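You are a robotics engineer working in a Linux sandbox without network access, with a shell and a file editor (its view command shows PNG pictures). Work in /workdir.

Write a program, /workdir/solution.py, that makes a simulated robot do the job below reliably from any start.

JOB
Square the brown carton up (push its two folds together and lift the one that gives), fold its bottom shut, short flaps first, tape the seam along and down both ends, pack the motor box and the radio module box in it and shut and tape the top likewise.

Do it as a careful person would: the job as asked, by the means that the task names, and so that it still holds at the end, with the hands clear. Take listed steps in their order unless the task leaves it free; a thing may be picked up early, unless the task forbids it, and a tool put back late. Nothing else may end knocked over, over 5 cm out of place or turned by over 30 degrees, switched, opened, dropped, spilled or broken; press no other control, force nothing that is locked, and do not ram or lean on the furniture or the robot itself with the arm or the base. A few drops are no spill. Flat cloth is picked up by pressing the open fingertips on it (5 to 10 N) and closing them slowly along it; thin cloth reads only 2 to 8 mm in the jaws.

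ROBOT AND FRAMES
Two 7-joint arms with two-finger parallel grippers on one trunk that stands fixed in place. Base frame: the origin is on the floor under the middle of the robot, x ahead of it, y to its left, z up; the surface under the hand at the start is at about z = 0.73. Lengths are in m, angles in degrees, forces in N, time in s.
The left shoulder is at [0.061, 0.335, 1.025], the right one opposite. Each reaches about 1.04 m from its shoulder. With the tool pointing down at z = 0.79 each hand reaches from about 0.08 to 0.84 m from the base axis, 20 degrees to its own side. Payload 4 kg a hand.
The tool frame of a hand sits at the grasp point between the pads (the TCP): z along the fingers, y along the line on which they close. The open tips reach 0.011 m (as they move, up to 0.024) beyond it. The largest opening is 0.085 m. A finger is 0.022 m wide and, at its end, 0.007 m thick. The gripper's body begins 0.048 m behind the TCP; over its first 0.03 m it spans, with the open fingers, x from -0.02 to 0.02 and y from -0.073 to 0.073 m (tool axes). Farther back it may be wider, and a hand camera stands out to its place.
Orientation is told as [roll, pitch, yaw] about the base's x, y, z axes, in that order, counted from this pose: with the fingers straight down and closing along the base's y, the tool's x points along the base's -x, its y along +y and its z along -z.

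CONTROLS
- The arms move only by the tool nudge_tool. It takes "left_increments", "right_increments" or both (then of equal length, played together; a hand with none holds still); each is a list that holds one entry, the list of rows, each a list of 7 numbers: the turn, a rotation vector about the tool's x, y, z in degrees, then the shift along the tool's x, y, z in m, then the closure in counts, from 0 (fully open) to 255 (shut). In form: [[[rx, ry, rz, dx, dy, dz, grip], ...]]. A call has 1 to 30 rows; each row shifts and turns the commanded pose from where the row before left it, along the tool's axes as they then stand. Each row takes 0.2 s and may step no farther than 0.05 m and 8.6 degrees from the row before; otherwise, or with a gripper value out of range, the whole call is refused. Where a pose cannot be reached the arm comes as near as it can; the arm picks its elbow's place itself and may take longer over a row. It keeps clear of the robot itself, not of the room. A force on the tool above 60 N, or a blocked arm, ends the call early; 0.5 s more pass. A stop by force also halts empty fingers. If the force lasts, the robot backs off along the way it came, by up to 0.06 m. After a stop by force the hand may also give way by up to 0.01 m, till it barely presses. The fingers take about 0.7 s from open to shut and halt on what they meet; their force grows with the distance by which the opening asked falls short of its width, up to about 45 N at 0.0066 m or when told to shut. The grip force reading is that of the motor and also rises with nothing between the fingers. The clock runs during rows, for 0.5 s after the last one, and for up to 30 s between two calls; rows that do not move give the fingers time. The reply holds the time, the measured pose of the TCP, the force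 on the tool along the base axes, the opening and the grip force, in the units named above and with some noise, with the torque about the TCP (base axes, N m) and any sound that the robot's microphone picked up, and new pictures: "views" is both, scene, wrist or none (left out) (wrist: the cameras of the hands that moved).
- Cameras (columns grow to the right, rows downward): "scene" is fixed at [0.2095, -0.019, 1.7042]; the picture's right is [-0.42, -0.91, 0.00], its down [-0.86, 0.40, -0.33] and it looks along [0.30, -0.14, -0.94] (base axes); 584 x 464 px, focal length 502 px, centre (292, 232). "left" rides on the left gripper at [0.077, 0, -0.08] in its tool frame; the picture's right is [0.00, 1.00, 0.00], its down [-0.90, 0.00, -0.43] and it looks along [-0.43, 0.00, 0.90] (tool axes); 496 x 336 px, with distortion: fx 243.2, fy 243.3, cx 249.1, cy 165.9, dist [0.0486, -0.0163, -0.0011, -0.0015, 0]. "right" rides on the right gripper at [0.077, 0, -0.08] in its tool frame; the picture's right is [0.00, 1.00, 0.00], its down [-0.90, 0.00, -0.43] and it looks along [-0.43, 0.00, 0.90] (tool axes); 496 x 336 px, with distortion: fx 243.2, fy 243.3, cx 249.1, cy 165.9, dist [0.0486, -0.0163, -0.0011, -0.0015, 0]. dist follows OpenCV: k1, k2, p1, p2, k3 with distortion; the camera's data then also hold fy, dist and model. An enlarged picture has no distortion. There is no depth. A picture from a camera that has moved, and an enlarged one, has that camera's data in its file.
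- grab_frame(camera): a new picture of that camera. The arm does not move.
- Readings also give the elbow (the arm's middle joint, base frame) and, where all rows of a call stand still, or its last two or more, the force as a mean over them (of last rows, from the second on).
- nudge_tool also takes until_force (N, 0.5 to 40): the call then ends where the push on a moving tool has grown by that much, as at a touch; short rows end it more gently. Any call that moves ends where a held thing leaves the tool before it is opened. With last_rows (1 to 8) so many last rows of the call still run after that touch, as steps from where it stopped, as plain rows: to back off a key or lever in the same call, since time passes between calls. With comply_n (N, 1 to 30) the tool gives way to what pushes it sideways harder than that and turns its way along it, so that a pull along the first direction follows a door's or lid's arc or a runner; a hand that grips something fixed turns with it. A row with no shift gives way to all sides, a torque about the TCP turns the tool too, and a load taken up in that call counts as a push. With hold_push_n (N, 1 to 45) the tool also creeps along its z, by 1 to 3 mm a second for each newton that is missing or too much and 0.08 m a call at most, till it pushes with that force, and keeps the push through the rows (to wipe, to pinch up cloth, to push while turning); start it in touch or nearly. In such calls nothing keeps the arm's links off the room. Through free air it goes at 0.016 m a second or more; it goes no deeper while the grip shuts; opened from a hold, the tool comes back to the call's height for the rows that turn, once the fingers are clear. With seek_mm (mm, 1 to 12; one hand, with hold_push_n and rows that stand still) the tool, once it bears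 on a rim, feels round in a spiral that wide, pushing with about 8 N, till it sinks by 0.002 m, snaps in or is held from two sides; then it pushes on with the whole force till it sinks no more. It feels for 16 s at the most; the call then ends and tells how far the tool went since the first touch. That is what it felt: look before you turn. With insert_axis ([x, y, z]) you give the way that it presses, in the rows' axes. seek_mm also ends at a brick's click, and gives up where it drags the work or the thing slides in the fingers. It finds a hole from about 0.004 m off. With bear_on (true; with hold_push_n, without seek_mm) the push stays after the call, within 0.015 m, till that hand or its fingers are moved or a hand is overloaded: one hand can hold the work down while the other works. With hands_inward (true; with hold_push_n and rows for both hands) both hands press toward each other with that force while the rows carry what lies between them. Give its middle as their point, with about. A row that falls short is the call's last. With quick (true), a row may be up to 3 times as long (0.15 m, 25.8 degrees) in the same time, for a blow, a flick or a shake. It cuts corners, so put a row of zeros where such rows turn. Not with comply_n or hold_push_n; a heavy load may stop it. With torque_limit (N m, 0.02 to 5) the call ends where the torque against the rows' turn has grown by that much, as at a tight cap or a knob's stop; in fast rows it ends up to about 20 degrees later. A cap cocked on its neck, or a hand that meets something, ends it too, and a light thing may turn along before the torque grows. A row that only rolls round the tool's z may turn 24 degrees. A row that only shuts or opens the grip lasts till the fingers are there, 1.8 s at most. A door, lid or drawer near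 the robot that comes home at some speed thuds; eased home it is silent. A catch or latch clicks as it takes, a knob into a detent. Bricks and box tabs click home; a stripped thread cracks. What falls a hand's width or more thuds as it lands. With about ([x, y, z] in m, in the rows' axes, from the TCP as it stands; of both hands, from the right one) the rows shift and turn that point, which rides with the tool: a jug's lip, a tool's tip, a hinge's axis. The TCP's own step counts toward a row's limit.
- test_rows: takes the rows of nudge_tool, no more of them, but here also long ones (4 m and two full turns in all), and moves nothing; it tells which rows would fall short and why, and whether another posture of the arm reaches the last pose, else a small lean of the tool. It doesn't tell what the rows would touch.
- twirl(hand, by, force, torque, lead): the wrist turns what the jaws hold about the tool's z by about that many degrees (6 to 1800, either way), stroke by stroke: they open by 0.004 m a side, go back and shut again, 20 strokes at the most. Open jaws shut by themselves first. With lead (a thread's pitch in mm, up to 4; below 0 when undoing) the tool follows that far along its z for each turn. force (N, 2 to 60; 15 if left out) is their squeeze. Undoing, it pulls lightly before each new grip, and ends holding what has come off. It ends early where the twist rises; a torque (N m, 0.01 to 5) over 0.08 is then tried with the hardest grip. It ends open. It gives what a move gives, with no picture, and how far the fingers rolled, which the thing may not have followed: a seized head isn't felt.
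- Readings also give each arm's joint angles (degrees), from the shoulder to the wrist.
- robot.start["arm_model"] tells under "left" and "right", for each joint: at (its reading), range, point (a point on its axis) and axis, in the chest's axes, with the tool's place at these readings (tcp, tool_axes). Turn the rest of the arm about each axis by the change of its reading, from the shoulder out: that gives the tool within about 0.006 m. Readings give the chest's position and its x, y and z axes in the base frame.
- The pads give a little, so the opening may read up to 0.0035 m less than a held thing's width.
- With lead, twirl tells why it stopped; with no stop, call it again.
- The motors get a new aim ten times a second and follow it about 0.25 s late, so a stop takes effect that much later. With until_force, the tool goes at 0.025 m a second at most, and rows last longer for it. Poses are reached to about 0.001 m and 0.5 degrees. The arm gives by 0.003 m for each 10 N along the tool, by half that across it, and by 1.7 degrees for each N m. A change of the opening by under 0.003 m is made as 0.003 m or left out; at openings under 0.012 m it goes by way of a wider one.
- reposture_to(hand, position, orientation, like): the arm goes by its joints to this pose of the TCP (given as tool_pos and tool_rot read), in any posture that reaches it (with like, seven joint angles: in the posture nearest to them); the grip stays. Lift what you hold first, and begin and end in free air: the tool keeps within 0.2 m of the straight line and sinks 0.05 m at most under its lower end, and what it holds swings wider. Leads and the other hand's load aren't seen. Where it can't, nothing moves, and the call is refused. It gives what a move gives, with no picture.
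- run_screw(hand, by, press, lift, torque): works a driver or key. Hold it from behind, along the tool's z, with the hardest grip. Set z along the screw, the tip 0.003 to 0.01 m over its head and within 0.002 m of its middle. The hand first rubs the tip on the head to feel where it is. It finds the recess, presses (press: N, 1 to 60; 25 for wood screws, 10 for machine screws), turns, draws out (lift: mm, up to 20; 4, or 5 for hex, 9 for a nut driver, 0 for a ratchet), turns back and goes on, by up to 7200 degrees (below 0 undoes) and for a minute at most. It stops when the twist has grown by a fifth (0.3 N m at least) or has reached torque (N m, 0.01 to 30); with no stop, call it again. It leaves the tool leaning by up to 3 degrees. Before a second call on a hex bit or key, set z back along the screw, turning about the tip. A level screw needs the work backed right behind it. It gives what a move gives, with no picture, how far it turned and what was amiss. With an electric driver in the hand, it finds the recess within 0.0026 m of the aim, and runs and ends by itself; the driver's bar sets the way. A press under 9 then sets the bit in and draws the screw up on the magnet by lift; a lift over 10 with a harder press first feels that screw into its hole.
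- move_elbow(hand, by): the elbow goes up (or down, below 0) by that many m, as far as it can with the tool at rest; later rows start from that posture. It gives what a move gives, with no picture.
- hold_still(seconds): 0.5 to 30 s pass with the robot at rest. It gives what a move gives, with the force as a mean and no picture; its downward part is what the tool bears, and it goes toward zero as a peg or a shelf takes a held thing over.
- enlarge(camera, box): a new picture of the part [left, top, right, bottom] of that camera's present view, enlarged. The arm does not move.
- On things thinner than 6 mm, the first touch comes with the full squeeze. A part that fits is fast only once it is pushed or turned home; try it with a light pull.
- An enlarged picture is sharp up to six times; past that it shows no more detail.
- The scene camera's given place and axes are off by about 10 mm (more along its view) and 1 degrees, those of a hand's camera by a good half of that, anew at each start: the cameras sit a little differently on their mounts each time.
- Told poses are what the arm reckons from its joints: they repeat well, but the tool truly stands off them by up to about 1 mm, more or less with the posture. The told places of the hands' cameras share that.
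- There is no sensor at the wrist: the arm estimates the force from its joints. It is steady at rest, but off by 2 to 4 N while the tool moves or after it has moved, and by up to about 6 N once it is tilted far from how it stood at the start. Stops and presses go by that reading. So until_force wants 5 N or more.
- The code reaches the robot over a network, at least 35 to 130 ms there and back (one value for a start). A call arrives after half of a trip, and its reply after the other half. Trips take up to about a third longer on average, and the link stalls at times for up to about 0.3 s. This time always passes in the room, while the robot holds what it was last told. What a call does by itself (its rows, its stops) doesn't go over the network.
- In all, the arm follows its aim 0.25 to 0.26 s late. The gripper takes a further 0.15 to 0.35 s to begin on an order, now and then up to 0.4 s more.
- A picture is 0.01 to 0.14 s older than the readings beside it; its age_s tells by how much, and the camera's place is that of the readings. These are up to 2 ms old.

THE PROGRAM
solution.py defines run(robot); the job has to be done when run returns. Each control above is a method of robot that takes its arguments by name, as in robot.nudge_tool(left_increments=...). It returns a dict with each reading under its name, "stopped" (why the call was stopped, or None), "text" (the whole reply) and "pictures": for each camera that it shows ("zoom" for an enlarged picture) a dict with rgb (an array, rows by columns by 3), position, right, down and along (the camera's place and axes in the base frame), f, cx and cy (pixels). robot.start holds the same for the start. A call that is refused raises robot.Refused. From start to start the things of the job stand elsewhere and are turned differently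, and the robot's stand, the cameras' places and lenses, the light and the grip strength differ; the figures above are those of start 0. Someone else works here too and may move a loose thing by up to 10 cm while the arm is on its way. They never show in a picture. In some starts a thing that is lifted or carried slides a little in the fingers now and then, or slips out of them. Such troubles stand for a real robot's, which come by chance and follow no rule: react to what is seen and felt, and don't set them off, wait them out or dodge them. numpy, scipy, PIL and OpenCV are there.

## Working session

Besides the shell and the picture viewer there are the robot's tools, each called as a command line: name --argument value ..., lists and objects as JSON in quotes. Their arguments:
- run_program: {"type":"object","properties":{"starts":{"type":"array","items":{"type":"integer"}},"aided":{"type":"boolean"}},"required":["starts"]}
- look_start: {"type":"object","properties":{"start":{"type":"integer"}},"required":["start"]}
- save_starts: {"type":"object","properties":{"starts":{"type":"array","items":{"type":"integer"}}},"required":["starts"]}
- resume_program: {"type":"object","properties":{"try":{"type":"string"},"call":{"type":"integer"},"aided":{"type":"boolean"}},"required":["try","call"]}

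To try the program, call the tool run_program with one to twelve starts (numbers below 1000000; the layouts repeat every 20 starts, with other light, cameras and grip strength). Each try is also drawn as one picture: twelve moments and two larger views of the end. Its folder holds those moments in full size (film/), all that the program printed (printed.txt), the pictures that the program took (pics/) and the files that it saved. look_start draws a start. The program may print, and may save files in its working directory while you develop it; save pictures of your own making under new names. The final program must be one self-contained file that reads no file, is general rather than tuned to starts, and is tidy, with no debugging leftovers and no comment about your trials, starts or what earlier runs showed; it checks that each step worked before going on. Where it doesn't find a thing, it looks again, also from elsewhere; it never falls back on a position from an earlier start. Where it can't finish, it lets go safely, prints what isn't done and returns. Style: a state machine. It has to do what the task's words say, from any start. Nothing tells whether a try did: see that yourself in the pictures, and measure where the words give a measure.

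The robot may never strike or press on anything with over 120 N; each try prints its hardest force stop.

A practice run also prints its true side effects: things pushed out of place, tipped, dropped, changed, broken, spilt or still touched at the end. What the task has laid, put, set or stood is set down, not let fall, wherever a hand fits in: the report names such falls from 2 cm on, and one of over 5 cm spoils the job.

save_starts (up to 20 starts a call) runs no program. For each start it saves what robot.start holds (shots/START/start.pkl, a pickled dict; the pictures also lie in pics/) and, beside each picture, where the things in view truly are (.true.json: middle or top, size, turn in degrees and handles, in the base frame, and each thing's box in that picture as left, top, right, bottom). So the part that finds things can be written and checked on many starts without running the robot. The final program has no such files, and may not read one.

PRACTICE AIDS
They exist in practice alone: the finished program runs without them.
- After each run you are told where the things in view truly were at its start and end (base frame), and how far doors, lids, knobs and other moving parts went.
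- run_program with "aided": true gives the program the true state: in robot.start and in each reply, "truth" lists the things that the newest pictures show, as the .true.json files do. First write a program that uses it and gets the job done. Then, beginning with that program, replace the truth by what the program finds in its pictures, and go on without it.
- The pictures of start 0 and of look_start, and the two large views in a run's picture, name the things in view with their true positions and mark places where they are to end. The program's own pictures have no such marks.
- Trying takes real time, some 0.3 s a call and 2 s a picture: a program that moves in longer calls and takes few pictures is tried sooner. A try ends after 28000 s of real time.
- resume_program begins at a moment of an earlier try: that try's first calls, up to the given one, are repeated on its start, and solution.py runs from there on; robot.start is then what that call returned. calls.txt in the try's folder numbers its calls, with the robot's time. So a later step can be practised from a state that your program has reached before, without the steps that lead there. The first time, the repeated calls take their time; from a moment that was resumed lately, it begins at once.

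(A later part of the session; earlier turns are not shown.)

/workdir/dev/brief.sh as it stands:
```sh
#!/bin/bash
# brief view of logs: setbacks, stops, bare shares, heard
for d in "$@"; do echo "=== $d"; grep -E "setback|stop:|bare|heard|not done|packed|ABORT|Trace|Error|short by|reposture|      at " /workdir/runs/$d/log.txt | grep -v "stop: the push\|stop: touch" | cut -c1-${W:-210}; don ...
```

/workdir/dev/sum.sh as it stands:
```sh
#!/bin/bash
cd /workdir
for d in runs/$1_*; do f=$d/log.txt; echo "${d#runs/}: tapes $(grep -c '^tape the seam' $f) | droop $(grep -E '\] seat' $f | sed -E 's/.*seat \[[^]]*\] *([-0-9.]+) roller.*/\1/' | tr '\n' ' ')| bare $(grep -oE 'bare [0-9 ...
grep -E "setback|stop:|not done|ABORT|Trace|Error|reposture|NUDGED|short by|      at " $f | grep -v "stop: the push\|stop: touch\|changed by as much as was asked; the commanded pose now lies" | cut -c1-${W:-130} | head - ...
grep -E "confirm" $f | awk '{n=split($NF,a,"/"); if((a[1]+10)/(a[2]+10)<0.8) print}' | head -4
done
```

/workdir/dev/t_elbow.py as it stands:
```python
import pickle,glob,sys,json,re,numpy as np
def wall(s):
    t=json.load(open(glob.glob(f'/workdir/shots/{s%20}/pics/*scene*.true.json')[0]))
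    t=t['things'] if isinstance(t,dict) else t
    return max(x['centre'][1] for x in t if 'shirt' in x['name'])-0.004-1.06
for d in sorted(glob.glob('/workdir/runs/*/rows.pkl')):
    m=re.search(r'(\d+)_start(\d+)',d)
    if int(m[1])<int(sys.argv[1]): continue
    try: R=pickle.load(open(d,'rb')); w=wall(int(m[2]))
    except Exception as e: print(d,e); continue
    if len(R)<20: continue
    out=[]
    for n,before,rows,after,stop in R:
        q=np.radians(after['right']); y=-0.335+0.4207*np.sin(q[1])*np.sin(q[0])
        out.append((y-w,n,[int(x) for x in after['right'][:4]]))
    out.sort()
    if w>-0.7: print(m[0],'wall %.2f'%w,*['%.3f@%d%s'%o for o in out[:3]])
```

run_program --starts '[70,71,72,73,74,75,76,77,78,79]' --aided true

```text
start 70: the program ran to its end; ended at 945 s after 559 calls; force stops 0; side effects: none; picture: runs/093_start70/film.png
truly, at the start (base frame, m): brown carton middle [0.633, -0.095, 0.732], turned -99.0 degrees; motor box middle [0.379, -0.077, 0.75], turned 176.0 degrees; brown carton inside top [0.591, -0.088, 0.803], turned -99.0 degrees; radio module box middle [0.586, 0.094, 0.746], turned -52.0 degrees; folded orange t-shirt middle [0.49, 0.318, 0.761], turned -89.0 degrees; folded orange t-shirt middle [0.493, 0.322, 0.74], turned -91.0 degrees; brown carton back bottom flap middle [0.528, -0.219, 0.741], turned to 0.0 degrees (shut 90.0, open 0.0); brown carton back wall middle [0.61, -0.233, 0.741], turned to 178.0 degrees (shut 90.0, open 0.0); brown carton front bottom flap middle [0.55, -0.081, 0.732], turned to 0.0 degrees (shut 90.0, open 0.0); brown carton left bottom flap middle [0.559, -0.052, 0.738], turned to 0.0 degrees (shut 90.0, open 0.0); brown carton back top flap middle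 [0.693, -0.246, 0.741], turned to 0.0 degrees (shut 90.0, open 0.0); brown carton left wall middle [0.638, -0.065, 0.738], turned to 2.0 degrees (shut 90.0, open 0.0); brown carton front top flap middle [0.716, -0.108, 0.732], turned to 0.0 degrees (shut 90.0, open 0.0); brown carton left top flap middle [0.717, -0.078, 0.738], turned to 0.0 degrees (shut 90.0, open 0.0)
truly, at the end (base frame, m): brown carton middle [0.481, -0.009, 0.78], turned 12.0 degrees; folded orange t-shirt middle [0.49, 0.318, 0.761], turned -89.0 degrees; folded orange t-shirt middle [0.493, 0.322, 0.74], turned -91.0 degrees; brown carton back top flap middle [0.507, -0.114, 0.828], turned to 90.1 degrees (shut 90.0, open 0.0); brown carton back wall middle [0.514, -0.148, 0.78], turned to 91.4 degrees (shut 90.0, open 0.0); brown carton left top flap middle [0.433, -0.092, 0.824], turned to 89.9 degrees (shut 90.0, open 0.0); brown carton left wall middle [0.398, -0.1, 0.78], turned to 88.6 degrees (shut 90.0, open 0.0); red tape gun middle [0.599, -0.582, 0.759], turned 26.0 degrees; brown carton right top flap middle [0.562, -0.065, 0.824], turned to 89.9 degrees (shut 90.0, open 0.0); brown carton front top flap middle [0.488, -0.044, 0.828], turned to 90.3 degrees (shut 90.0, open 0.0); brown carton right wall middle [0.597, -0.057, 0.78], turned to 88.6 degrees (shut 90.0, open 0.0)
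truly, parts that move: brown carton back bottom flap turns from 90 (shut) to 0 (open) degrees: 0 at the start, -1.5 to 90.3 on the way, 90 at the end; brown carton back wall turns from 90 (shut) to 0 (open) degrees: 178 at the start, 45 to 178 on the way, 91.4 at the end; brown carton front bottom flap turns from 90 (shut) to 0 (open) degrees: 0 at the start, -1.5 to 90.3 on the way, 90 at the end; brown carton left bottom flap turns from 90 (shut) to 0 (open) degrees: 0 at the start, 0 to 112.2 on the way, 89.7 at the end; brown carton back top flap turns from 90 (shut) to 0 (open) degrees: 0 at the start, -1.2 to 90.3 on the way, 90.1 at the end; brown carton left wall turns from 90 (shut) to 0 (open) degrees: 2 at the start, 2 to 135 on the way, 88.6 at the end; brown carton front top flap turns from 90 (shut) to 0 (open) degrees: 0 at the start, -0.1 to 90.3 on the way, 90.3 at the end; brown carton left top flap turns from 90 (shut) to 0 (open) degrees: 0 at the start, 0 to 115.7 on the way, 89.9 at the end

start 71: the program ran to its end; ended at 995 s after 581 calls; force stops 0; side effects: none; picture: runs/093_start71/film.png
truly, at the start (base frame, m): brown carton middle [0.541, -0.207, 0.732], turned -121.0 degrees; motor box middle [0.458, 0.008, 0.75], turned 136.0 degrees; brown carton inside top [0.505, -0.185, 0.803], turned -121.0 degrees; radio module box middle [0.446, 0.127, 0.746], turned 0.0 degrees; folded orange t-shirt middle [0.49, 0.318, 0.761], turned -89.0 degrees; brown carton back wall middle [0.468, -0.326, 0.741], turned to 178.0 degrees (shut 90.0, open 0.0); brown carton back bottom flap middle [0.397, -0.282, 0.741], turned to 0.0 degrees (shut 90.0, open 0.0); brown carton right bottom flap middle [0.384, -0.31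, 0.734], turned to -0.0 degrees (shut 90.0, open 0.0); brown carton back top flap middle [0.54, -0.37, 0.741], turned to 0.0 degrees (shut 90.0, open 0.0); brown carton front bottom flap middle [0.47, -0.163, 0.732], turned to 0.0 degrees (shut 90.0, open 0.0); brown carton left wall middle [0.557, -0.181, 0.738], turned to 2.0 degrees (shut 90.0, open 0.0); brown carton left bottom flap middle [0.489, -0.139, 0.738], turned to 0.0 degrees (shut 90.0, open 0.0); brown carton front top flap middle [0.613, -0.25, 0.732], turned to 0.0 degrees (shut 90.0, open 0.0); brown carton left top flap middle [0.625, -0.223, 0.738], turned to 0.0 degrees (shut 90.0, open 0.0); red tape gun middle [0.493, -0.563, 0.759], turned -16.0 degrees; carton leaflet middle [0.825, -0.299, 0.863], turned -94.0 degrees
truly, at the end (base frame, m): brown carton middle [0.473, -0.008, 0.78], turned 12.0 degrees; folded orange t-shirt middle [0.49, 0.318, 0.761], turned -89.0 degrees; brown carton back top flap middle [0.497, -0.113, 0.828], turned to 90.1 degrees (shut 90.0, open 0.0); brown carton back wall middle [0.504, -0.148, 0.78], turned to 91.1 degrees (shut 90.0, open 0.0); red tape gun middle [0.495, -0.56, 0.759], turned -17.0 degrees; brown carton left top flap middle [0.423, -0.091, 0.824], turned to 89.9 degrees (shut 90.0, open 0.0); brown carton left wall middle [0.388, -0.099, 0.78], turned to 88.9 degrees (shut 90.0, open 0.0); brown carton right top flap middle [0.553, -0.066, 0.824], turned to 89.9 degrees (shut 90.0, open 0.0); brown carton front top flap middle [0.48, -0.043, 0.828], turned to 90.3 degrees (shut 90.0, open 0.0); brown carton right wall middle [0.588, -0.058, 0.78], turned to 88.9 degrees (shut 90.0, open 0.0); carton leaflet middle [0.825, -0.299, 0.863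], turned -94.0 degrees
truly, parts that move: brown carton back wall turns from 90 (shut) to 0 (open) degrees: 178 at the start, 45 to 178 on the way, 91.1 at the end; brown carton back bottom flap turns from 90 (shut) to 0 (open) degrees: 0 at the start, 0 to 90.3 on the way, 90 at the end; brown carton right bottom flap turns from 90 (shut) to 0 (open) degrees: -0 at the start, -0 to 117.3 on the way, 89.7 at the end; brown carton back top flap turns from 90 (shut) to 0 (open) degrees: 0 at the start, -0.6 to 90.3 on the way, 90.1 at the end; brown carton front bottom flap turns from 90 (shut) to 0 (open) degrees: 0 at the start, 0 to 90.3 on the way, 90 at the end; brown carton left wall turns from 90 (shut) to 0 (open) degrees: 2 at the start, 2 to 135 on the way, 88.9 at the end; brown carton left bottom flap turns from 90 (shut) to 0 (open) degrees: 0 at the start, 0 to 113 on the way, 89.7 at the end; brown carton front top flap turns from 90 (shut) to 0 (open) degrees: 0 at the start, -0.3 to 90.3 on the way, 90.3 at the end

start 72: the program ran to its end; ended at 956 s after 582 calls; force stops 0; side effects: none; picture: runs/093_start72/film.png
truly, at the start (base frame, m): brown carton middle [0.489, -0.116, 0.732], turned 15.0 degrees; motor box middle [0.571, 0.103, 0.75], turned -5.0 degrees; brown carton inside top [0.5, -0.157, 0.803], turned 15.0 degrees; radio module box middle [0.498, 0.212, 0.746], turned 140.0 degrees; brown carton left bottom flap middle [0.48, -0.201, 0.738], turned to 0.0 degrees (shut 90.0, open 0.0); brown carton front bottom flap middle [0.511, -0.197, 0.732], turned to 0.0 degrees (shut 90.0, open 0.0); red tape gun middle [0.529, -0.369, 0.759], turned 16.0 degrees; brown carton left wall middle [0.46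, -0.124, 0.738], turned to 2.0 degrees (shut 90.0, open 0.0); brown carton back bottom flap middle [0.646, -0.162, 0.741], turned to 0.0 degrees (shut 90.0, open 0.0); brown carton left top flap middle [0.44, -0.046, 0.738], turned to 0.0 degrees (shut 90.0, open 0.0); brown carton back wall middle [0.625, -0.081, 0.741], turned to 178.0 degrees (shut 90.0, open 0.0); brown carton front top flap middle [0.468, -0.035, 0.732], turned to 0.0 degrees (shut 90.0, open 0.0); brown carton back top flap middle [0.603, 0.001, 0.741], turned to 0.0 degrees (shut 90.0, open 0.0); brown carton right top flap middle [0.633, 0.004, 0.734], turned to -0.0 degrees (shut 90.0, open 0.0); folded orange t-shirt middle [0.49, 0.418, 0.761], turned -89.0 degrees
truly, at the end (base frame, m): brown carton middle [0.463, 0.09, 0.78], turned 15.0 degrees; folded orange t-shirt middle [0.49, 0.418, 0.761], turned -89.0 degrees; red tape gun middle [0.529, -0.368, 0.759], turned 16.0 degrees; brown carton front top flap middle [0.472, 0.055, 0.828], turned to 90.3 degrees (shut 90.0, open 0.0); brown carton right top flap middle [0.547, 0.037, 0.824], turned to 89.9 degrees (shut 90.0, open 0.0); brown carton back top flap middle [0.494, -0.014, 0.828], turned to 90.2 degrees (shut 90.0, open 0.0); brown carton back wall middle [0.503, -0.048, 0.78], turned to 91.5 degrees (shut 90.0, open 0.0); brown carton left top flap middle [0.419, 0.004, 0.824], turned to 89.9 degrees (shut 90.0, open 0.0); brown carton right wall middle [0.581, 0.047, 0.78], turned to 88.5 degrees (shut 90.0, open 0.0)
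truly, parts that move: brown carton left bottom flap turns from 90 (shut) to 0 (open) degrees: 0 at the start, 0 to 114.9 on the way, 89.7 at the end; brown carton front bottom flap turns from 90 (shut) to 0 (open) degrees: 0 at the start, 0 to 90.3 on the way, 90 at the end; brown carton left wall turns from 90 (shut) to 0 (open) degrees: 2 at the start, 2 to 135 on the way, 88.5 at the end; brown carton back bottom flap turns from 90 (shut) to 0 (open) degrees: 0 at the start, 0 to 90.3 on the way, 90 at the end; brown carton left top flap turns from 90 (shut) to 0 (open) degrees: 0 at the start, 0 to 116.7 on the way, 89.9 at the end; brown carton back wall turns from 90 (shut) to 0 (open) degrees: 178 at the start, 45 to 178 on the way, 91.5 at the end; brown carton front top flap turns from 90 (shut) to 0 (open) degrees: 0 at the start, -0.2 to 90.3 on the way, 90.3 at the end; brown carton back top flap turns from 90 (shut) to 0 (open) degrees: 0 at the start, -1.3 to 90.3 on the way, 90.2 at the end

start 73: the program ran to its end; ended at 1084 s after 652 calls; force stops 0; side effects: none; picture: runs/093_start73/film.png
truly, at the start (base frame, m): brown carton middle [0.483, -0.02, 0.732], turned 7.0 degrees; motor box middle [0.35, 0.134, 0.75], turned -154.0 degrees; brown carton inside top [0.488, -0.062, 0.803], turned 7.0 degrees; radio module box middle [0.458, 0.15, 0.746], turned -137.0 degrees; brown carton left bottom flap middle [0.463, -0.103, 0.738], turned to 0.0 degrees (shut 90.0, open 0.0); brown carton front bottom flap middle [0.493, -0.103, 0.732], turned to 0.0 degrees (shut 90.0, open 0.0); brown carton back bottom flap middle [0.632, -0.086, 0.741], turned to 0.0 degrees (shut 90.0, open 0.0); brown carton left wall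 middle [0.453, -0.024, 0.738], turned to 2.0 degrees (shut 90.0, open 0.0); red tape gun middle [0.486, -0.428, 0.759], turned 21.0 degrees; brown carton back wall middle [0.622, -0.002, 0.741], turned to 178.0 degrees (shut 90.0, open 0.0); folded orange t-shirt middle [0.49, 0.368, 0.761], turned -89.0 degrees; brown carton back top flap middle [0.611, 0.081, 0.741], turned to 0.0 degrees (shut 90.0, open 0.0); brown carton front top flap middle [0.473, 0.063, 0.732], turned to 0.1 degrees (shut 90.0, open 0.0); brown carton left top flap middle [0.443, 0.056, 0.738], turned to 0.0 degrees (shut 90.0, open 0.0); carton leaflet middle [0.825, -0.133, 0.863], turned -101.0 degrees
truly, at the end (base frame, m): brown carton middle [0.462, 0.051, 0.78], turned 16.0 degrees; folded orange t-shirt middle [0.49, 0.368, 0.761], turned -89.0 degrees; red tape gun middle [0.487, -0.426, 0.759], turned 20.0 degrees; brown carton back top flap middle [0.494, -0.052, 0.828], turned to 90.1 degrees (shut 90.0, open 0.0); brown carton back wall middle [0.504, -0.086, 0.78], turned to 91.4 degrees (shut 90.0, open 0.0); brown carton left top flap middle [0.419, -0.035, 0.824], turned to 89.9 degrees (shut 90.0, open 0.0); brown carton front top flap middle [0.471, 0.017, 0.828], turned to 90.3 degrees (shut 90.0, open 0.0); brown carton left wall middle [0.385, -0.046, 0.78], turned to 88.6 degrees (shut 90.0, open 0.0); brown carton right top flap middle [0.547, 0.0, 0.824], turned to 89.9 degrees (shut 90.0, open 0.0)
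truly, parts that move: brown carton left bottom flap turns from 90 (shut) to 0 (open) degrees: 0 at the start, 0 to 110.3 on the way, 89.7 at the end; brown carton front bottom flap turns from 90 (shut) to 0 (open) degrees: 0 at the start, 0 to 90.1 on the way, 90 at the end; brown carton back bottom flap turns from 90 (shut) to 0 (open) degrees: 0 at the start, 0 to 90 on the way, 90 at the end; brown carton left wall turns from 90 (shut) to 0 (open) degrees: 2 at the start, 2 to 135 on the way, 88.6 at the end; brown carton back wall turns from 90 (shut) to 0 (open) degrees: 178 at the start, 45 to 178 on the way, 91.4 at the end; brown carton back top flap turns from 90 (shut) to 0 (open) degrees: 0 at the start, -0.2 to 90.3 on the way, 90.1 at the end; brown carton front top flap turns from 90 (shut) to 0 (open) degrees: 0.1 at the start, 0.1 to 90.3 on the way, 90.3 at the end; brown carton left top flap turns from 90 (shut) to 0 (open) degrees: 0 at the start, 0 to 115.8 on the way, 89.9 at the end

start 74: the program ran to its end; ended at 1023 s after 568 calls; force stops 0; side effects: none; picture: runs/093_start74/film.png
truly, at the start (base frame, m): brown carton middle [0.406, -0.027, 0.732], turned -89.0 degrees; motor box middle [0.323, 0.128, 0.75], turned 152.0 degrees; brown carton inside top [0.364, -0.028, 0.803], turned -89.0 degrees; radio module box middle [0.432, 0.225, 0.746], turned 63.0 degrees; brown carton back top flap middle [0.493, -0.165, 0.741], turned to 0.0 degrees (shut 90.0, open 0.0); brown carton back wall middle [0.409, -0.167, 0.741], turned to 178.0 degrees (shut 90.0, open 0.0); brown carton front top flap middle [0.489, -0.025, 0.732], turned to 0.0 degrees (shut 90.0, open 0.0); folded orange t-shirt middle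 [0.44, 0.468, 0.761], turned -89.0 degrees; brown carton left top flap middle [0.485, 0.005, 0.738], turned to 0.0 degrees (shut 90.0, open 0.0); folded orange t-shirt middle [0.443, 0.472, 0.74], turned -91.0 degrees; brown carton left wall middle [0.405, 0.003, 0.738], turned to 2.0 degrees (shut 90.0, open 0.0); brown carton back bottom flap middle [0.325, -0.169, 0.741], turned to 0.0 degrees (shut 90.0, open 0.0); carton leaflet middle [0.738, 0.061, 0.863], turned -79.0 degrees; brown carton front bottom flap middle [0.322, -0.029, 0.732], turned to 0.0 degrees (shut 90.0, open 0.0); brown carton left bottom flap middle [0.325, 0.001, 0.738], turned to 0.0 degrees (shut 90.0, open 0.0); red tape gun middle [0.6, -0.415, 0.759], turned -16.0 degrees
truly, at the end (base frame, m): brown carton middle [0.443, 0.13, 0.78], turned 18.0 degrees; folded orange t-shirt middle [0.44, 0.468, 0.761], turned -89.0 degrees; folded orange t-shirt middle [0.443, 0.472, 0.74], turned -91.0 degrees; red tape gun middle [0.598, -0.409, 0.759], turned -17.0 degrees; brown carton front top flap middle [0.454, 0.096, 0.828], turned to 90.3 degrees (shut 90.0, open 0.0); brown carton right top flap middle [0.53, 0.082, 0.824], turned to 89.9 degrees (shut 90.0, open 0.0); brown carton left top flap middle [0.403, 0.042, 0.824], turned to 89.9 degrees (shut 90.0, open 0.0); brown carton right wall middle [0.564, 0.093, 0.78], turned to 88.8 degrees (shut 90.0, open 0.0); brown carton back top flap middle [0.479, 0.028, 0.828], turned to 90.1 degrees (shut 90.0, open 0.0); brown carton front bottom flap middle [0.454, 0.096, 0.732], turned to 90.0 degrees (shut 90.0, open 0.0); brown carton left wall middle [0.37, 0.031, 0.78], turned to 88.8 degrees (shut 90.0, open 0.0)
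truly, parts that move: brown carton back top flap turns from 90 (shut) to 0 (open) degrees: 0 at the start, 0 to 90.3 on the way, 90.1 at the end; brown carton back wall turns from 90 (shut) to 0 (open) degrees: 178 at the start, 45 to 178 on the way, 91.2 at the end; brown carton front top flap turns from 90 (shut) to 0 (open) degrees: 0 at the start, -0.4 to 90.3 on the way, 90.3 at the end; brown carton left top flap turns from 90 (shut) to 0 (open) degrees: 0 at the start, 0 to 115.2 on the way, 89.9 at the end; brown carton left wall turns from 90 (shut) to 0 (open) degrees: 2 at the start, 2 to 135 on the way, 88.8 at the end; brown carton back bottom flap turns from 90 (shut) to 0 (open) degrees: 0 at the start, 0 to 90.3 on the way, 90 at the end; brown carton front bottom flap turns from 90 (shut) to 0 (open) degrees: 0 at the start, 0 to 90.3 on the way, 90 at the end; brown carton left bottom flap turns from 90 (shut) to 0 (open) degrees: 0 at the start, 0 to 112.5 on the way, 89.7 at the end

start 75: the program ran to its end; ended at 1006 s after 588 calls; force stops 0; side effects: none; picture: runs/093_start75/film.png
truly, at the start (base frame, m): brown carton middle [0.598, -0.105, 0.732], turned -112.0 degrees; motor box middle [0.477, 0.133, 0.75], turned -107.0 degrees; brown carton inside top [0.559, -0.089, 0.803], turned -112.0 degrees; radio module box middle [0.422, -0.074, 0.746], turned -8.0 degrees; brown carton back bottom flap middle [0.467, -0.202, 0.741], turned to 0.0 degrees (shut 90.0, open 0.0); brown carton back wall middle [0.544, -0.234, 0.741], turned to 178.0 degrees (shut 90.0, open 0.0); brown carton right bottom flap middle [0.459, -0.231, 0.734], turned to -0.0 degrees (shut 90.0, open 0.0); folded orange t-shirt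 middle [0.54, 0.318, 0.761], turned -89.0 degrees; brown carton back top flap middle [0.622, -0.266, 0.741], turned to 0.0 degrees (shut 90.0, open 0.0); brown carton front bottom flap middle [0.52, -0.073, 0.732], turned to 0.0 degrees (shut 90.0, open 0.0); brown carton left bottom flap middle [0.535, -0.046, 0.738], turned to 0.0 degrees (shut 90.0, open 0.0); brown carton left wall middle [0.609, -0.077, 0.738], turned to 2.0 degrees (shut 90.0, open 0.0); brown carton front top flap middle [0.675, -0.137, 0.732], turned to 0.0 degrees (shut 90.0, open 0.0); brown carton left top flap middle [0.683, -0.107, 0.738], turned to 0.0 degrees (shut 90.0, open 0.0); carton leaflet middle [0.895, -0.207, 0.863], turned -87.0 degrees
truly, at the end (base frame, m): brown carton middle [0.49, -0.002, 0.78], turned 17.0 degrees; folded orange t-shirt middle [0.54, 0.318, 0.761], turned -89.0 degrees; brown carton back top flap middle [0.523, -0.104, 0.828], turned to 90.1 degrees (shut 90.0, open 0.0); brown carton left top flap middle [0.448, -0.088, 0.824], turned to 89.9 degrees (shut 90.0, open 0.0); brown carton back wall middle [0.533, -0.139, 0.78], turned to 91.3 degrees (shut 90.0, open 0.0); brown carton left wall middle [0.414, -0.099, 0.78], turned to 88.7 degrees (shut 90.0, open 0.0); brown carton front top flap middle [0.5, -0.036, 0.828], turned to 90.3 degrees (shut 90.0, open 0.0); brown carton right top flap middle [0.575, -0.052, 0.824], turned to 89.9 degrees (shut 90.0, open 0.0); red tape gun middle [0.658, -0.605, 0.759], turned 10.0 degrees
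truly, parts that move: brown carton back bottom flap turns from 90 (shut) to 0 (open) degrees: 0 at the start, 0 to 90.3 on the way, 90 at the end; brown carton back wall turns from 90 (shut) to 0 (open) degrees: 178 at the start, 45 to 178 on the way, 91.3 at the end; brown carton right bottom flap turns from 90 (shut) to 0 (open) degrees: -0 at the start, -0 to 116.1 on the way, 89.7 at the end; brown carton back top flap turns from 90 (shut) to 0 (open) degrees: 0 at the start, -0.7 to 90.3 on the way, 90.1 at the end; brown carton front bottom flap turns from 90 (shut) to 0 (open) degrees: 0 at the start, 0 to 90.3 on the way, 90 at the end; brown carton left bottom flap turns from 90 (shut) to 0 (open) degrees: 0 at the start, 0 to 114.9 on the way, 89.7 at the end; brown carton left wall turns from 90 (shut) to 0 (open) degrees: 2 at the start, 2 to 135 on the way, 88.7 at the end; brown carton front top flap turns from 90 (shut) to 0 (open) degrees: 0 at the start, -0.8 to 90.3 on the way, 90.3 at the end

start 76: the program ran to its end; ended at 1179 s after 726 calls; force stops 0; side effects: none; picture: runs/093_start76/film.png
truly, at the start (base frame, m): brown carton middle [0.416, -0.008, 0.732], turned -79.0 degrees; motor box middle [0.421, 0.269, 0.75], turned 26.0 degrees; brown carton inside top [0.375, -0.016, 0.803], turned -79.0 degrees; radio module box middle [0.568, 0.176, 0.746], turned -102.0 degrees; brown carton back top flap middle [0.524, -0.13, 0.741], turned to 0.0 degrees (shut 90.0, open 0.0); brown carton back wall middle [0.442, -0.145, 0.741], turned to 178.0 degrees (shut 90.0, open 0.0); folded orange t-shirt middle [0.44, 0.468, 0.761], turned -89.0 degrees; red tape gun middle [0.532, -0.338, 0.759], turned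 6.0 degrees; brown carton back bottom flap middle [0.36, -0.161, 0.741], turned to 0.0 degrees (shut 90.0, open 0.0); folded orange t-shirt middle [0.443, 0.472, 0.74], turned -91.0 degrees; brown carton front top flap middle [0.499, 0.008, 0.732], turned to 0.0 degrees (shut 90.0, open 0.0); brown carton left top flap middle [0.489, 0.037, 0.738], turned to 0.0 degrees (shut 90.0, open 0.0); brown carton left wall middle [0.411, 0.022, 0.738], turned to 2.0 degrees (shut 90.0, open 0.0); carton leaflet middle [0.792, -0.021, 0.863], turned -87.0 degrees; brown carton front bottom flap middle [0.334, -0.023, 0.732], turned to 0.0 degrees (shut 90.0, open 0.0); brown carton left bottom flap middle [0.332, 0.007, 0.738], turned to 0.0 degrees (shut 90.0, open 0.0)
truly, at the end (base frame, m): brown carton middle [0.466, 0.131, 0.78], turned 15.0 degrees; folded orange t-shirt middle [0.438, 0.468, 0.761], turned -89.0 degrees; red tape gun middle [0.535, -0.333, 0.759], turned 6.0 degrees; folded orange t-shirt middle [0.44, 0.473, 0.74], turned -91.0 degrees; brown carton front top flap middle [0.475, 0.097, 0.828], turned to 90.3 degrees (shut 90.0, open 0.0); brown carton right top flap middle [0.548, 0.079, 0.824], turned to 89.9 degrees (shut 90.0, open 0.0); brown carton left top flap middle [0.421, 0.045, 0.824], turned to 89.9 degrees (shut 90.0, open 0.0); brown carton back top flap middle [0.494, 0.027, 0.828], turned to 90.1 degrees (shut 90.0, open 0.0); brown carton right wall middle [0.583, 0.089, 0.78], turned to 89.8 degrees (shut 90.0, open 0.0); brown carton left wall middle [0.386, 0.035, 0.78], turned to 89.8 degrees (shut 90.0, open 0.0)
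truly, parts that move: brown carton back top flap turns from 90 (shut) to 0 (open) degrees: 0 at the start, -0.1 to 90.3 on the way, 90.1 at the end; brown carton back wall turns from 90 (shut) to 0 (open) degrees: 178 at the start, 45 to 178 on the way, 90.2 at the end; brown carton back bottom flap turns from 90 (shut) to 0 (open) degrees: 0 at the start, 0 to 90.1 on the way, 90 at the end; brown carton front top flap turns from 90 (shut) to 0 (open) degrees: 0 at the start, -0.5 to 90.3 on the way, 90.3 at the end; brown carton left top flap turns from 90 (shut) to 0 (open) degrees: 0 at the start, 0 to 115.7 on the way, 89.9 at the end; brown carton left wall turns from 90 (shut) to 0 (open) degrees: 2 at the start, 2 to 135 on the way, 89.8 at the end; brown carton front bottom flap turns from 90 (shut) to 0 (open) degrees: 0 at the start, 0 to 90.1 on the way, 90 at the end; brown carton left bottom flap turns from 90 (shut) to 0 (open) degrees: 0 at the start, 0 to 115.6 on the way, 89.7 at the end

start 77: the program ran to its end; ended at 961 s after 562 calls; force stops 0; side effects: none; picture: runs/093_start77/film.png
truly, at the start (base frame, m): brown carton middle [0.472, -0.1, 0.732], turned -104.0 degrees; motor box middle [0.602, 0.108, 0.75], turned 134.0 degrees; brown carton inside top [0.431, -0.09, 0.803], turned -104.0 degrees; radio module box middle [0.651, -0.065, 0.746], turned 104.0 degrees; brown carton back top flap middle [0.519, -0.256, 0.741], turned to 0.0 degrees (shut 90.0, open 0.0); brown carton back wall middle [0.438, -0.236, 0.741], turned to 178.0 degrees (shut 90.0, open 0.0); brown carton back bottom flap middle [0.356, -0.215, 0.741], turned to 0.0 degrees (shut 90.0, open 0.0); brown carton right bottom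 flap middle [0.353, -0.246, 0.734], turned to -0.0 degrees (shut 90.0, open 0.0); brown carton front top flap middle [0.553, -0.12, 0.732], turned to 0.0 degrees (shut 90.0, open 0.0); folded orange t-shirt middle [0.49, 0.368, 0.761], turned -89.0 degrees; brown carton left top flap middle [0.556, -0.09, 0.738], turned to 0.0 degrees (shut 90.0, open 0.0); brown carton left wall middle [0.479, -0.071, 0.738], turned to 2.0 degrees (shut 90.0, open 0.0); folded orange t-shirt middle [0.493, 0.372, 0.74], turned -91.0 degrees; brown carton front bottom flap middle [0.39, -0.08, 0.732], turned to 0.0 degrees (shut 90.0, open 0.0); red tape gun middle [0.583, -0.444, 0.759], turned 10.0 degrees; brown carton left bottom flap middle [0.401, -0.051, 0.738], turned to 0.0 degrees (shut 90.0, open 0.0)
truly, at the end (base frame, m): brown carton middle [0.468, 0.04, 0.78], turned 16.0 degrees; folded orange t-shirt middle [0.49, 0.368, 0.761], turned -89.0 degrees; folded orange t-shirt middle [0.493, 0.372, 0.74], turned -91.0 degrees; red tape gun middle [0.586, -0.439, 0.759], turned 10.0 degrees; brown carton back top flap middle [0.501, -0.062, 0.828], turned to 90.1 degrees (shut 90.0, open 0.0); brown carton back wall middle [0.51, -0.097, 0.78], turned to 91.5 degrees (shut 90.0, open 0.0); brown carton left top flap middle [0.425, -0.045, 0.824], turned to 89.9 degrees (shut 90.0, open 0.0); brown carton left wall middle [0.391, -0.056, 0.78], turned to 88.5 degrees (shut 90.0, open 0.0); brown carton front top flap middle [0.478, 0.006, 0.828], turned to 90.3 degrees (shut 90.0, open 0.0); brown carton right top flap middle [0.553, -0.011, 0.824], turned to 89.9 degrees (shut 90.0, open 0.0)
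truly, parts that move: brown carton back top flap turns from 90 (shut) to 0 (open) degrees: 0 at the start, -0.3 to 90.3 on the way, 90.1 at the end; brown carton back wall turns from 90 (shut) to 0 (open) degrees: 178 at the start, 45 to 178 on the way, 91.5 at the end; brown carton back bottom flap turns from 90 (shut) to 0 (open) degrees: 0 at the start, 0 to 90.3 on the way, 90 at the end; brown carton right bottom flap turns from 90 (shut) to 0 (open) degrees: -0 at the start, -0 to 116.8 on the way, 89.7 at the end; brown carton front top flap turns from 90 (shut) to 0 (open) degrees: 0 at the start, -0.3 to 90.3 on the way, 90.3 at the end; brown carton left top flap turns from 90 (shut) to 0 (open) degrees: 0 at the start, 0 to 114.5 on the way, 89.9 at the end; brown carton left wall turns from 90 (shut) to 0 (open) degrees: 2 at the start, 2 to 135 on the way, 88.5 at the end; brown carton front bottom flap turns from 90 (shut) to 0 (open) degrees: 0 at the start, 0 to 90.3 on the way, 90 at the end

start 78: the program ran to its end; ended at 1613 s after 936 calls; force stops 0; side effects: none; picture: runs/093_start78/film.png
truly, at the start (base frame, m): brown carton middle [0.36, -0.321, 0.732], turned -69.0 degrees; motor box middle [0.429, -0.096, 0.75], turned 27.0 degrees; brown carton inside top [0.321, -0.336, 0.803], turned -69.0 degrees; radio module box middle [0.55, 0.053, 0.746], turned 142.0 degrees; red tape gun middle [0.56, -0.624, 0.759], turned 15.0 degrees; brown carton back top flap middle [0.489, -0.422, 0.741], turned to 0.0 degrees (shut 90.0, open 0.0); brown carton back wall middle [0.41, -0.452, 0.741], turned to 178.0 degrees (shut 90.0, open 0.0); brown carton back bottom flap middle [0.332, -0.482, 0.741], turned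 to 0.0 degrees (shut 90.0, open 0.0); brown carton front top flap middle [0.439, -0.291, 0.732], turned to 0.0 degrees (shut 90.0, open 0.0); brown carton left top flap middle [0.424, -0.264, 0.738], turned to 0.0 degrees (shut 90.0, open 0.0); brown carton left wall middle [0.35, -0.293, 0.738], turned to 2.0 degrees (shut 90.0, open 0.0); brown carton front bottom flap middle [0.282, -0.351, 0.732], turned to 0.0 degrees (shut 90.0, open 0.0); carton leaflet middle [0.76, -0.241, 0.863], turned -87.0 degrees; brown carton left bottom flap middle [0.275, -0.321, 0.738], turned to 0.0 degrees (shut 90.0, open 0.0)
truly, at the end (base frame, m): brown carton middle [0.461, -0.038, 0.78], turned 13.0 degrees; folded orange t-shirt middle [0.39, 0.268, 0.761], turned -89.0 degrees; brown carton back top flap middle [0.485, -0.143, 0.828], turned to 90.1 degrees (shut 90.0, open 0.0); folded orange t-shirt middle [0.393, 0.272, 0.74], turned -91.0 degrees; brown carton back wall middle [0.493, -0.178, 0.78], turned to 90.2 degrees (shut 90.0, open 0.0); brown carton left top flap middle [0.412, -0.123, 0.824], turned to 89.9 degrees (shut 90.0, open 0.0); brown carton right top flap middle [0.541, -0.093, 0.824], turned to 89.9 degrees (shut 90.0, open 0.0); brown carton left wall middle [0.377, -0.131, 0.78], turned to 89.8 degrees (shut 90.0, open 0.0); brown carton front top flap middle [0.468, -0.073, 0.828], turned to 90.3 degrees (shut 90.0, open 0.0); red tape gun middle [0.558, -0.621, 0.759], turned 15.0 degrees; carton leaflet middle [0.76, -0.241, 0.863], turned -87.0 degrees; brown carton right wall middle [0.576, -0.085, 0.78], turned to 89.8 degrees (shut 90.0, open 0.0)
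truly, parts that move: brown carton back top flap turns from 90 (shut) to 0 (open) degrees: 0 at the start, 0 to 90.3 on the way, 90.1 at the end; brown carton back wall turns from 90 (shut) to 0 (open) degrees: 178 at the start, 45 to 178 on the way, 90.2 at the end; brown carton back bottom flap turns from 90 (shut) to 0 (open) degrees: 0 at the start, 0 to 90.3 on the way, 90 at the end; brown carton front top flap turns from 90 (shut) to 0 (open) degrees: 0 at the start, -1.4 to 90.3 on the way, 90.3 at the end; brown carton left top flap turns from 90 (shut) to 0 (open) degrees: 0 at the start, 0 to 117.2 on the way, 89.9 at the end; brown carton left wall turns from 90 (shut) to 0 (open) degrees: 2 at the start, 2 to 135 on the way, 89.8 at the end; brown carton front bottom flap turns from 90 (shut) to 0 (open) degrees: 0 at the start, 0 to 90.3 on the way, 90 at the end; brown carton left bottom flap turns from 90 (shut) to 0 (open) degrees: 0 at the start, 0 to 112.6 on the way, 89.7 at the end

start 79: the program ran to its end; ended at 1002 s after 579 calls; force stops 0; side effects: none; picture: runs/093_start79/film.png
truly, at the start (base frame, m): brown carton middle [0.49, -0.163, 0.732], turned -91.0 degrees; motor box middle [0.572, 0.093, 0.75], turned -132.0 degrees; brown carton inside top [0.448, -0.162, 0.803], turned -91.0 degrees; radio module box middle [0.394, 0.05, 0.746], turned 6.0 degrees; red tape gun middle [0.518, -0.477, 0.759], turned 10.0 degrees; brown carton back wall middle [0.488, -0.303, 0.741], turned to 178.0 degrees (shut 90.0, open 0.0); brown carton back top flap middle [0.572, -0.304, 0.741], turned to 0.0 degrees (shut 90.0, open 0.0); brown carton back bottom flap middle [0.405, -0.301, 0.741], turned to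 0.0 degrees (shut 90.0, open 0.0); brown carton left bottom flap middle [0.411, -0.132, 0.738], turned to 0.0 degrees (shut 90.0, open 0.0); brown carton left wall middle [0.491, -0.133, 0.738], turned to 2.0 degrees (shut 90.0, open 0.0); brown carton front top flap middle [0.574, -0.164, 0.732], turned to 0.0 degrees (shut 90.0, open 0.0); brown carton left top flap middle [0.571, -0.134, 0.738], turned to 0.0 degrees (shut 90.0, open 0.0); brown carton front bottom flap middle [0.407, -0.162, 0.732], turned to 0.0 degrees (shut 90.0, open 0.0); folded orange t-shirt middle [0.49, 0.368, 0.761], turned -89.0 degrees; carton leaflet middle [0.834, -0.264, 0.863], turned -92.0 degrees; folded orange t-shirt middle [0.493, 0.372, 0.74], turned -91.0 degrees
truly, at the end (base frame, m): brown carton middle [0.465, 0.031, 0.78], turned 16.0 degrees; folded orange t-shirt middle [0.49, 0.368, 0.761], turned -89.0 degrees; red tape gun middle [0.519, -0.475, 0.759], turned 9.0 degrees; brown carton back top flap middle [0.495, -0.073, 0.828], turned to 90.1 degrees (shut 90.0, open 0.0); brown carton back wall middle [0.504, -0.108, 0.78], turned to 90.5 degrees (shut 90.0, open 0.0); brown carton left top flap middle [0.421, -0.056, 0.824], turned to 89.9 degrees (shut 90.0, open 0.0); brown carton left wall middle [0.386, -0.066, 0.78], turned to 89.5 degrees (shut 90.0, open 0.0); brown carton right top flap middle [0.548, -0.021, 0.824], turned to 89.9 degrees (shut 90.0, open 0.0); brown carton front top flap middle [0.474, -0.004, 0.828], turned to 90.3 degrees (shut 90.0, open 0.0)
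truly, parts that move: brown carton back wall turns from 90 (shut) to 0 (open) degrees: 178 at the start, 45 to 178 on the way, 90.5 at the end; brown carton back top flap turns from 90 (shut) to 0 (open) degrees: 0 at the start, -0.4 to 90.3 on the way, 90.1 at the end; brown carton back bottom flap turns from 90 (shut) to 0 (open) degrees: 0 at the start, 0 to 90.3 on the way, 90 at the end; brown carton left bottom flap turns from 90 (shut) to 0 (open) degrees: 0 at the start, 0 to 115.3 on the way, 89.7 at the end; brown carton left wall turns from 90 (shut) to 0 (open) degrees: 2 at the start, 2 to 135 on the way, 89.5 at the end; brown carton front top flap turns from 90 (shut) to 0 (open) degrees: 0 at the start, -0.5 to 90.3 on the way, 90.3 at the end; brown carton left top flap turns from 90 (shut) to 0 (open) degrees: 0 at the start, 0 to 114.1 on the way, 89.9 at the end; brown carton front bottom flap turns from 90 (shut) to 0 (open) degrees: 0 at the start, 0 to 90.3 on the way, 90 at the end
```

```bash
cd /workdir && sed -i 's/|reposture|NUDGED/|NUDGED/; s/bare \[0-9.\]+/bare [0-9.na]+/' dev/sum.sh && cp -r src bak/src_093 && dev/sum.sh 093 | sed 's/ 0\.0/ 0/g'; python3 dev/t_elbow.py 93 | cut -c1-100
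```

```text
093_start70: tapes 2 | droop -10.2 -7.4 -12.2 -9.9 -8.2 -11.3 | bare 0 0 0 0 0 0 | [ 0.769 -0.184] -2 0.22 site [ 0.49 -0.08] 11 031
093_start71: tapes 2 | droop -11.2 -11.5 -13.3 -11.4 -10.7 -11.9 | bare 0 0 0 0 0 0 | [ 0.726 -0.287] -4 0.217 site [ 0.48 -0.08] 11 029
093_start72: tapes 2 | droop -11.5 -11.7 -12.4 -11.0 -11.5 -12.9 | bare 05 0 0 0 0 0 | [ 0.758 -0.037] 4 0.21 site [0.48 02] 14 03
093_start73: tapes 2 | droop -11.7 -9.9 -10.7 -11.6 -8.8 -8.3 | bare 0 0 0 0 0 0 | [ 0.732 -0.102] -12 0.234 site [ 0.48 -0.02] 14 032
      [396] stop: stopped in row 7 (left hand): the held thing left the tool; the commanded pose is now the measured one
      at [('pack', 1753), ('travel', 286), ('sweep', 270)] (array([0.57 , 0.147, 0.97 ]), [4, 38, -30, 70, 18, 75, 76]) (array([ 0
setback: a thing slipped out of the fingers
093_start74: tapes 2 | droop -8.4 -10.2 -12.8 -11.1 -10.2 -11.6 | bare 0 0 0 0 0 0 | [0.639 059] 10 0.21 site [0.46 06] 17 029
093_start75: tapes 2 | droop -11.9 -12.5 -12.4 -11.8 -12.1 -12.3 | bare 0 0 0 0 0 0 | [ 0.795 -0.179] 2 0.228 site [ 0.51 -0.07] 14 029
093_start76: tapes 2 | droop -10.3 -7.9 -7.1 -10.6 -11.7 -12.9 | bare 0 0 0 0 0 0 | [ 0.693 -0.015] 2 0.213 site [0.48 06] 14 032
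      [388] NUDGED folded orange t-shirt [-2.  1.  0.]
      [388] stop: stopped in row 3 (left hand): the held thing left the tool; the commanded pose is now the measured one
      at [('pack', 1752), ('travel', 286), ('sweep', 270)] (array([0.619, 0.37 , 0.972]), [-2, 37, 4, 67, -2, 75, 5]) (array([ 0.5
setback: a thing slipped out of the fingers
      [454] stop: stopped in row 4 (left hand): the held thing left the tool; the commanded pose is now the measured one
      at [('pack', 1746), ('pick_box', 1426), ('rise', 325)] (array([0.622, 0.371, 0.86 ]), [-6, 44, -4, 76, 3, 59, 1]) (array([ 0
setback: a thing slipped out of the fingers
      [486] stop: stopped in row 4 (left hand): the held thing left the tool; the commanded pose is now the measured one
093_start77: tapes 2 | droop -12.0 -10.3 -12.1 -11.8 -10.0 -10.8 | bare 05 0 0 0 0 0 | [ 0.776 -0.149] 0 0.225 site [ 0.48 -0.03] 14 034
093_start78: tapes 6 | droop -11.4 5.8 6.0 -11.2 -10.7 -12.3 -11.4 -11.7 -13.0 -12.0 -11.4 -11.2 -12.5 -11.4 -11.8 -13.3 | bare 05 0 nan 05 0 1.0 0 0 nan 0 0 0.75 0 0 0 0 0 0 | [ 0.662 -0.229] 4 0.219 site [ 0.47 -0.11] 11 024
      at [('tape', 1595), ('run_gun', 1672)] (array([0.493, 088, 1.143]), [8, 19, 2, 77, -38, 84, -87]) (array([ 0.625, -0.208, 
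setback: the tape gun has slid in the fingers
      at [('tape', 1594), ('pick_gun', 1647), ('_guide2', 1886)] (array([0.449, 0.37 , 1.06 ]), [-3, 11, 3, 90, 0, 77, 36]) (array
setback: a thing slipped out of the fingers
093_start79: tapes 2 | droop -12.1 -12.4 -13.7 -12.1 -12.2 -12.2 | bare 0 0 0 0 0 0 | [ 0.735 -0.259] -2 0.21 site [ 0.48 -0.04] 14 031
093_start72 wall -0.64 0.173@506[-19, 71, -14, 95] 0.176@249[-19, 69, -11, 104] 0.176@250[-19, 69, -
093_start73 wall -0.70 0.211@574[-22, 71, -11, 93] 0.211@181[-37, 36, -14, 111] 0.212@575[-22, 71, -
093_start74 wall -0.59 0.099@147[-39, 36, -31, 118] 0.136@318[-24, 43, -30, 105] 0.140@489[-16, 72, 
093_start76 wall -0.60 0.125@174[-33, 35, -24, 115] 0.134@650[-18, 72, -19, 97] 0.150@259[-16, 70, -
093_start77 wall -0.69 0.195@519[-23, 74, -12, 132] 0.198@146[-27, 56, -2, 116] 0.205@147[-25, 56, -
093_start79 wall -0.69 0.182@285[-26, 71, -13, 95] 0.182@286[-26, 71, -13, 95] 0.182@287[-26, 71, -1
```

```bash
cd /workdir && W=170 dev/brief.sh 093_start78 | head -150
```

```text
=== 093_start78
      [84] stop: stopped in row 7 (left hand): the force on the tool changed by as much as was asked; the commanded pose now lies on the row's line
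      [109] stop: stopped in row 7 (left hand): the force on the tool changed by as much as was asked; the commanded pose now lies on the row's line
      [165] reposture right [-32, 36, -1, 85, -40, 97, 17]
      [167] reposture right [-39, 41, 0, 95, -46, 99, 58]
      at [('tape', 1595), ('run_gun', 1672)] (array([0.493, 0.088, 1.143]), [8, 19, 2, 77, -38, 84, -87]) (array([ 0.625, -0.208,  1.036]), [-24, 67, -14, 68, -74, 104, -
setback: the tape gun has slid in the fingers
      [270] stop: stopped in row 3 (right hand): the force on the tool changed by as much as was asked; the commanded pose now lies on the row's lin
      [349] heard: snap
   heard {'rip': 2, 'snap': 1}
      bare 0.05 cos [0.49, 0.67]
      bare 0.0 cos [0.49, -0.77]
      bare nan cos [-0.86, 0.07]
      bare 0.05 cos [0.49, 0.67, 0.49, 0.49]
      bare 0.0 cos [0.49, -0.77, -0.86, 0.49]
      bare 1.0 cos [-0.86, 0.07, 0.5, -0.86]
      [472] heard: snap
   heard {'rip': 2, 'snap': 1}
      bare 0.0 cos [0.49, 0.65]
      bare 0.0 cos [0.5, -0.77]
      bare nan cos [-0.86, 0.1]
      bare 0.0 cos [0.49, 0.65, 0.49, 0.49]
      bare 0.0 cos [0.5, -0.77, -0.86, 0.5]
      bare 0.75 cos [-0.86, 0.1, 0.49, -0.86]
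      at [('tape', 1594), ('pick_gun', 1647), ('_guide2', 1886)] (array([0.449, 0.37 , 1.06 ]), [-3, 11, 3, 90, 0, 77, 36]) (array([ 0.381, -0.317,  0.819]), [-10, 46, 3,
setback: a thing slipped out of the fingers
      [641] heard: snap
   heard {'rip': 2, 'snap': 1}
      bare 0.0 cos [0.48, 0.63]
      bare 0.0 cos [0.5, -0.78]
      bare 0.0 cos [-0.86, 0.14]
      [687] reposture right [-25, 44, -2, 94, -55, 91, 53]
      [897] heard: snap
   heard {'rip': 2, 'snap': 1}
      bare 0.0 cos [0.49, 0.55]
      bare 0.0 cos [0.5, -0.83]
      bare 0.0 cos [-0.86, 0.34]
the carton is packed and taped
```

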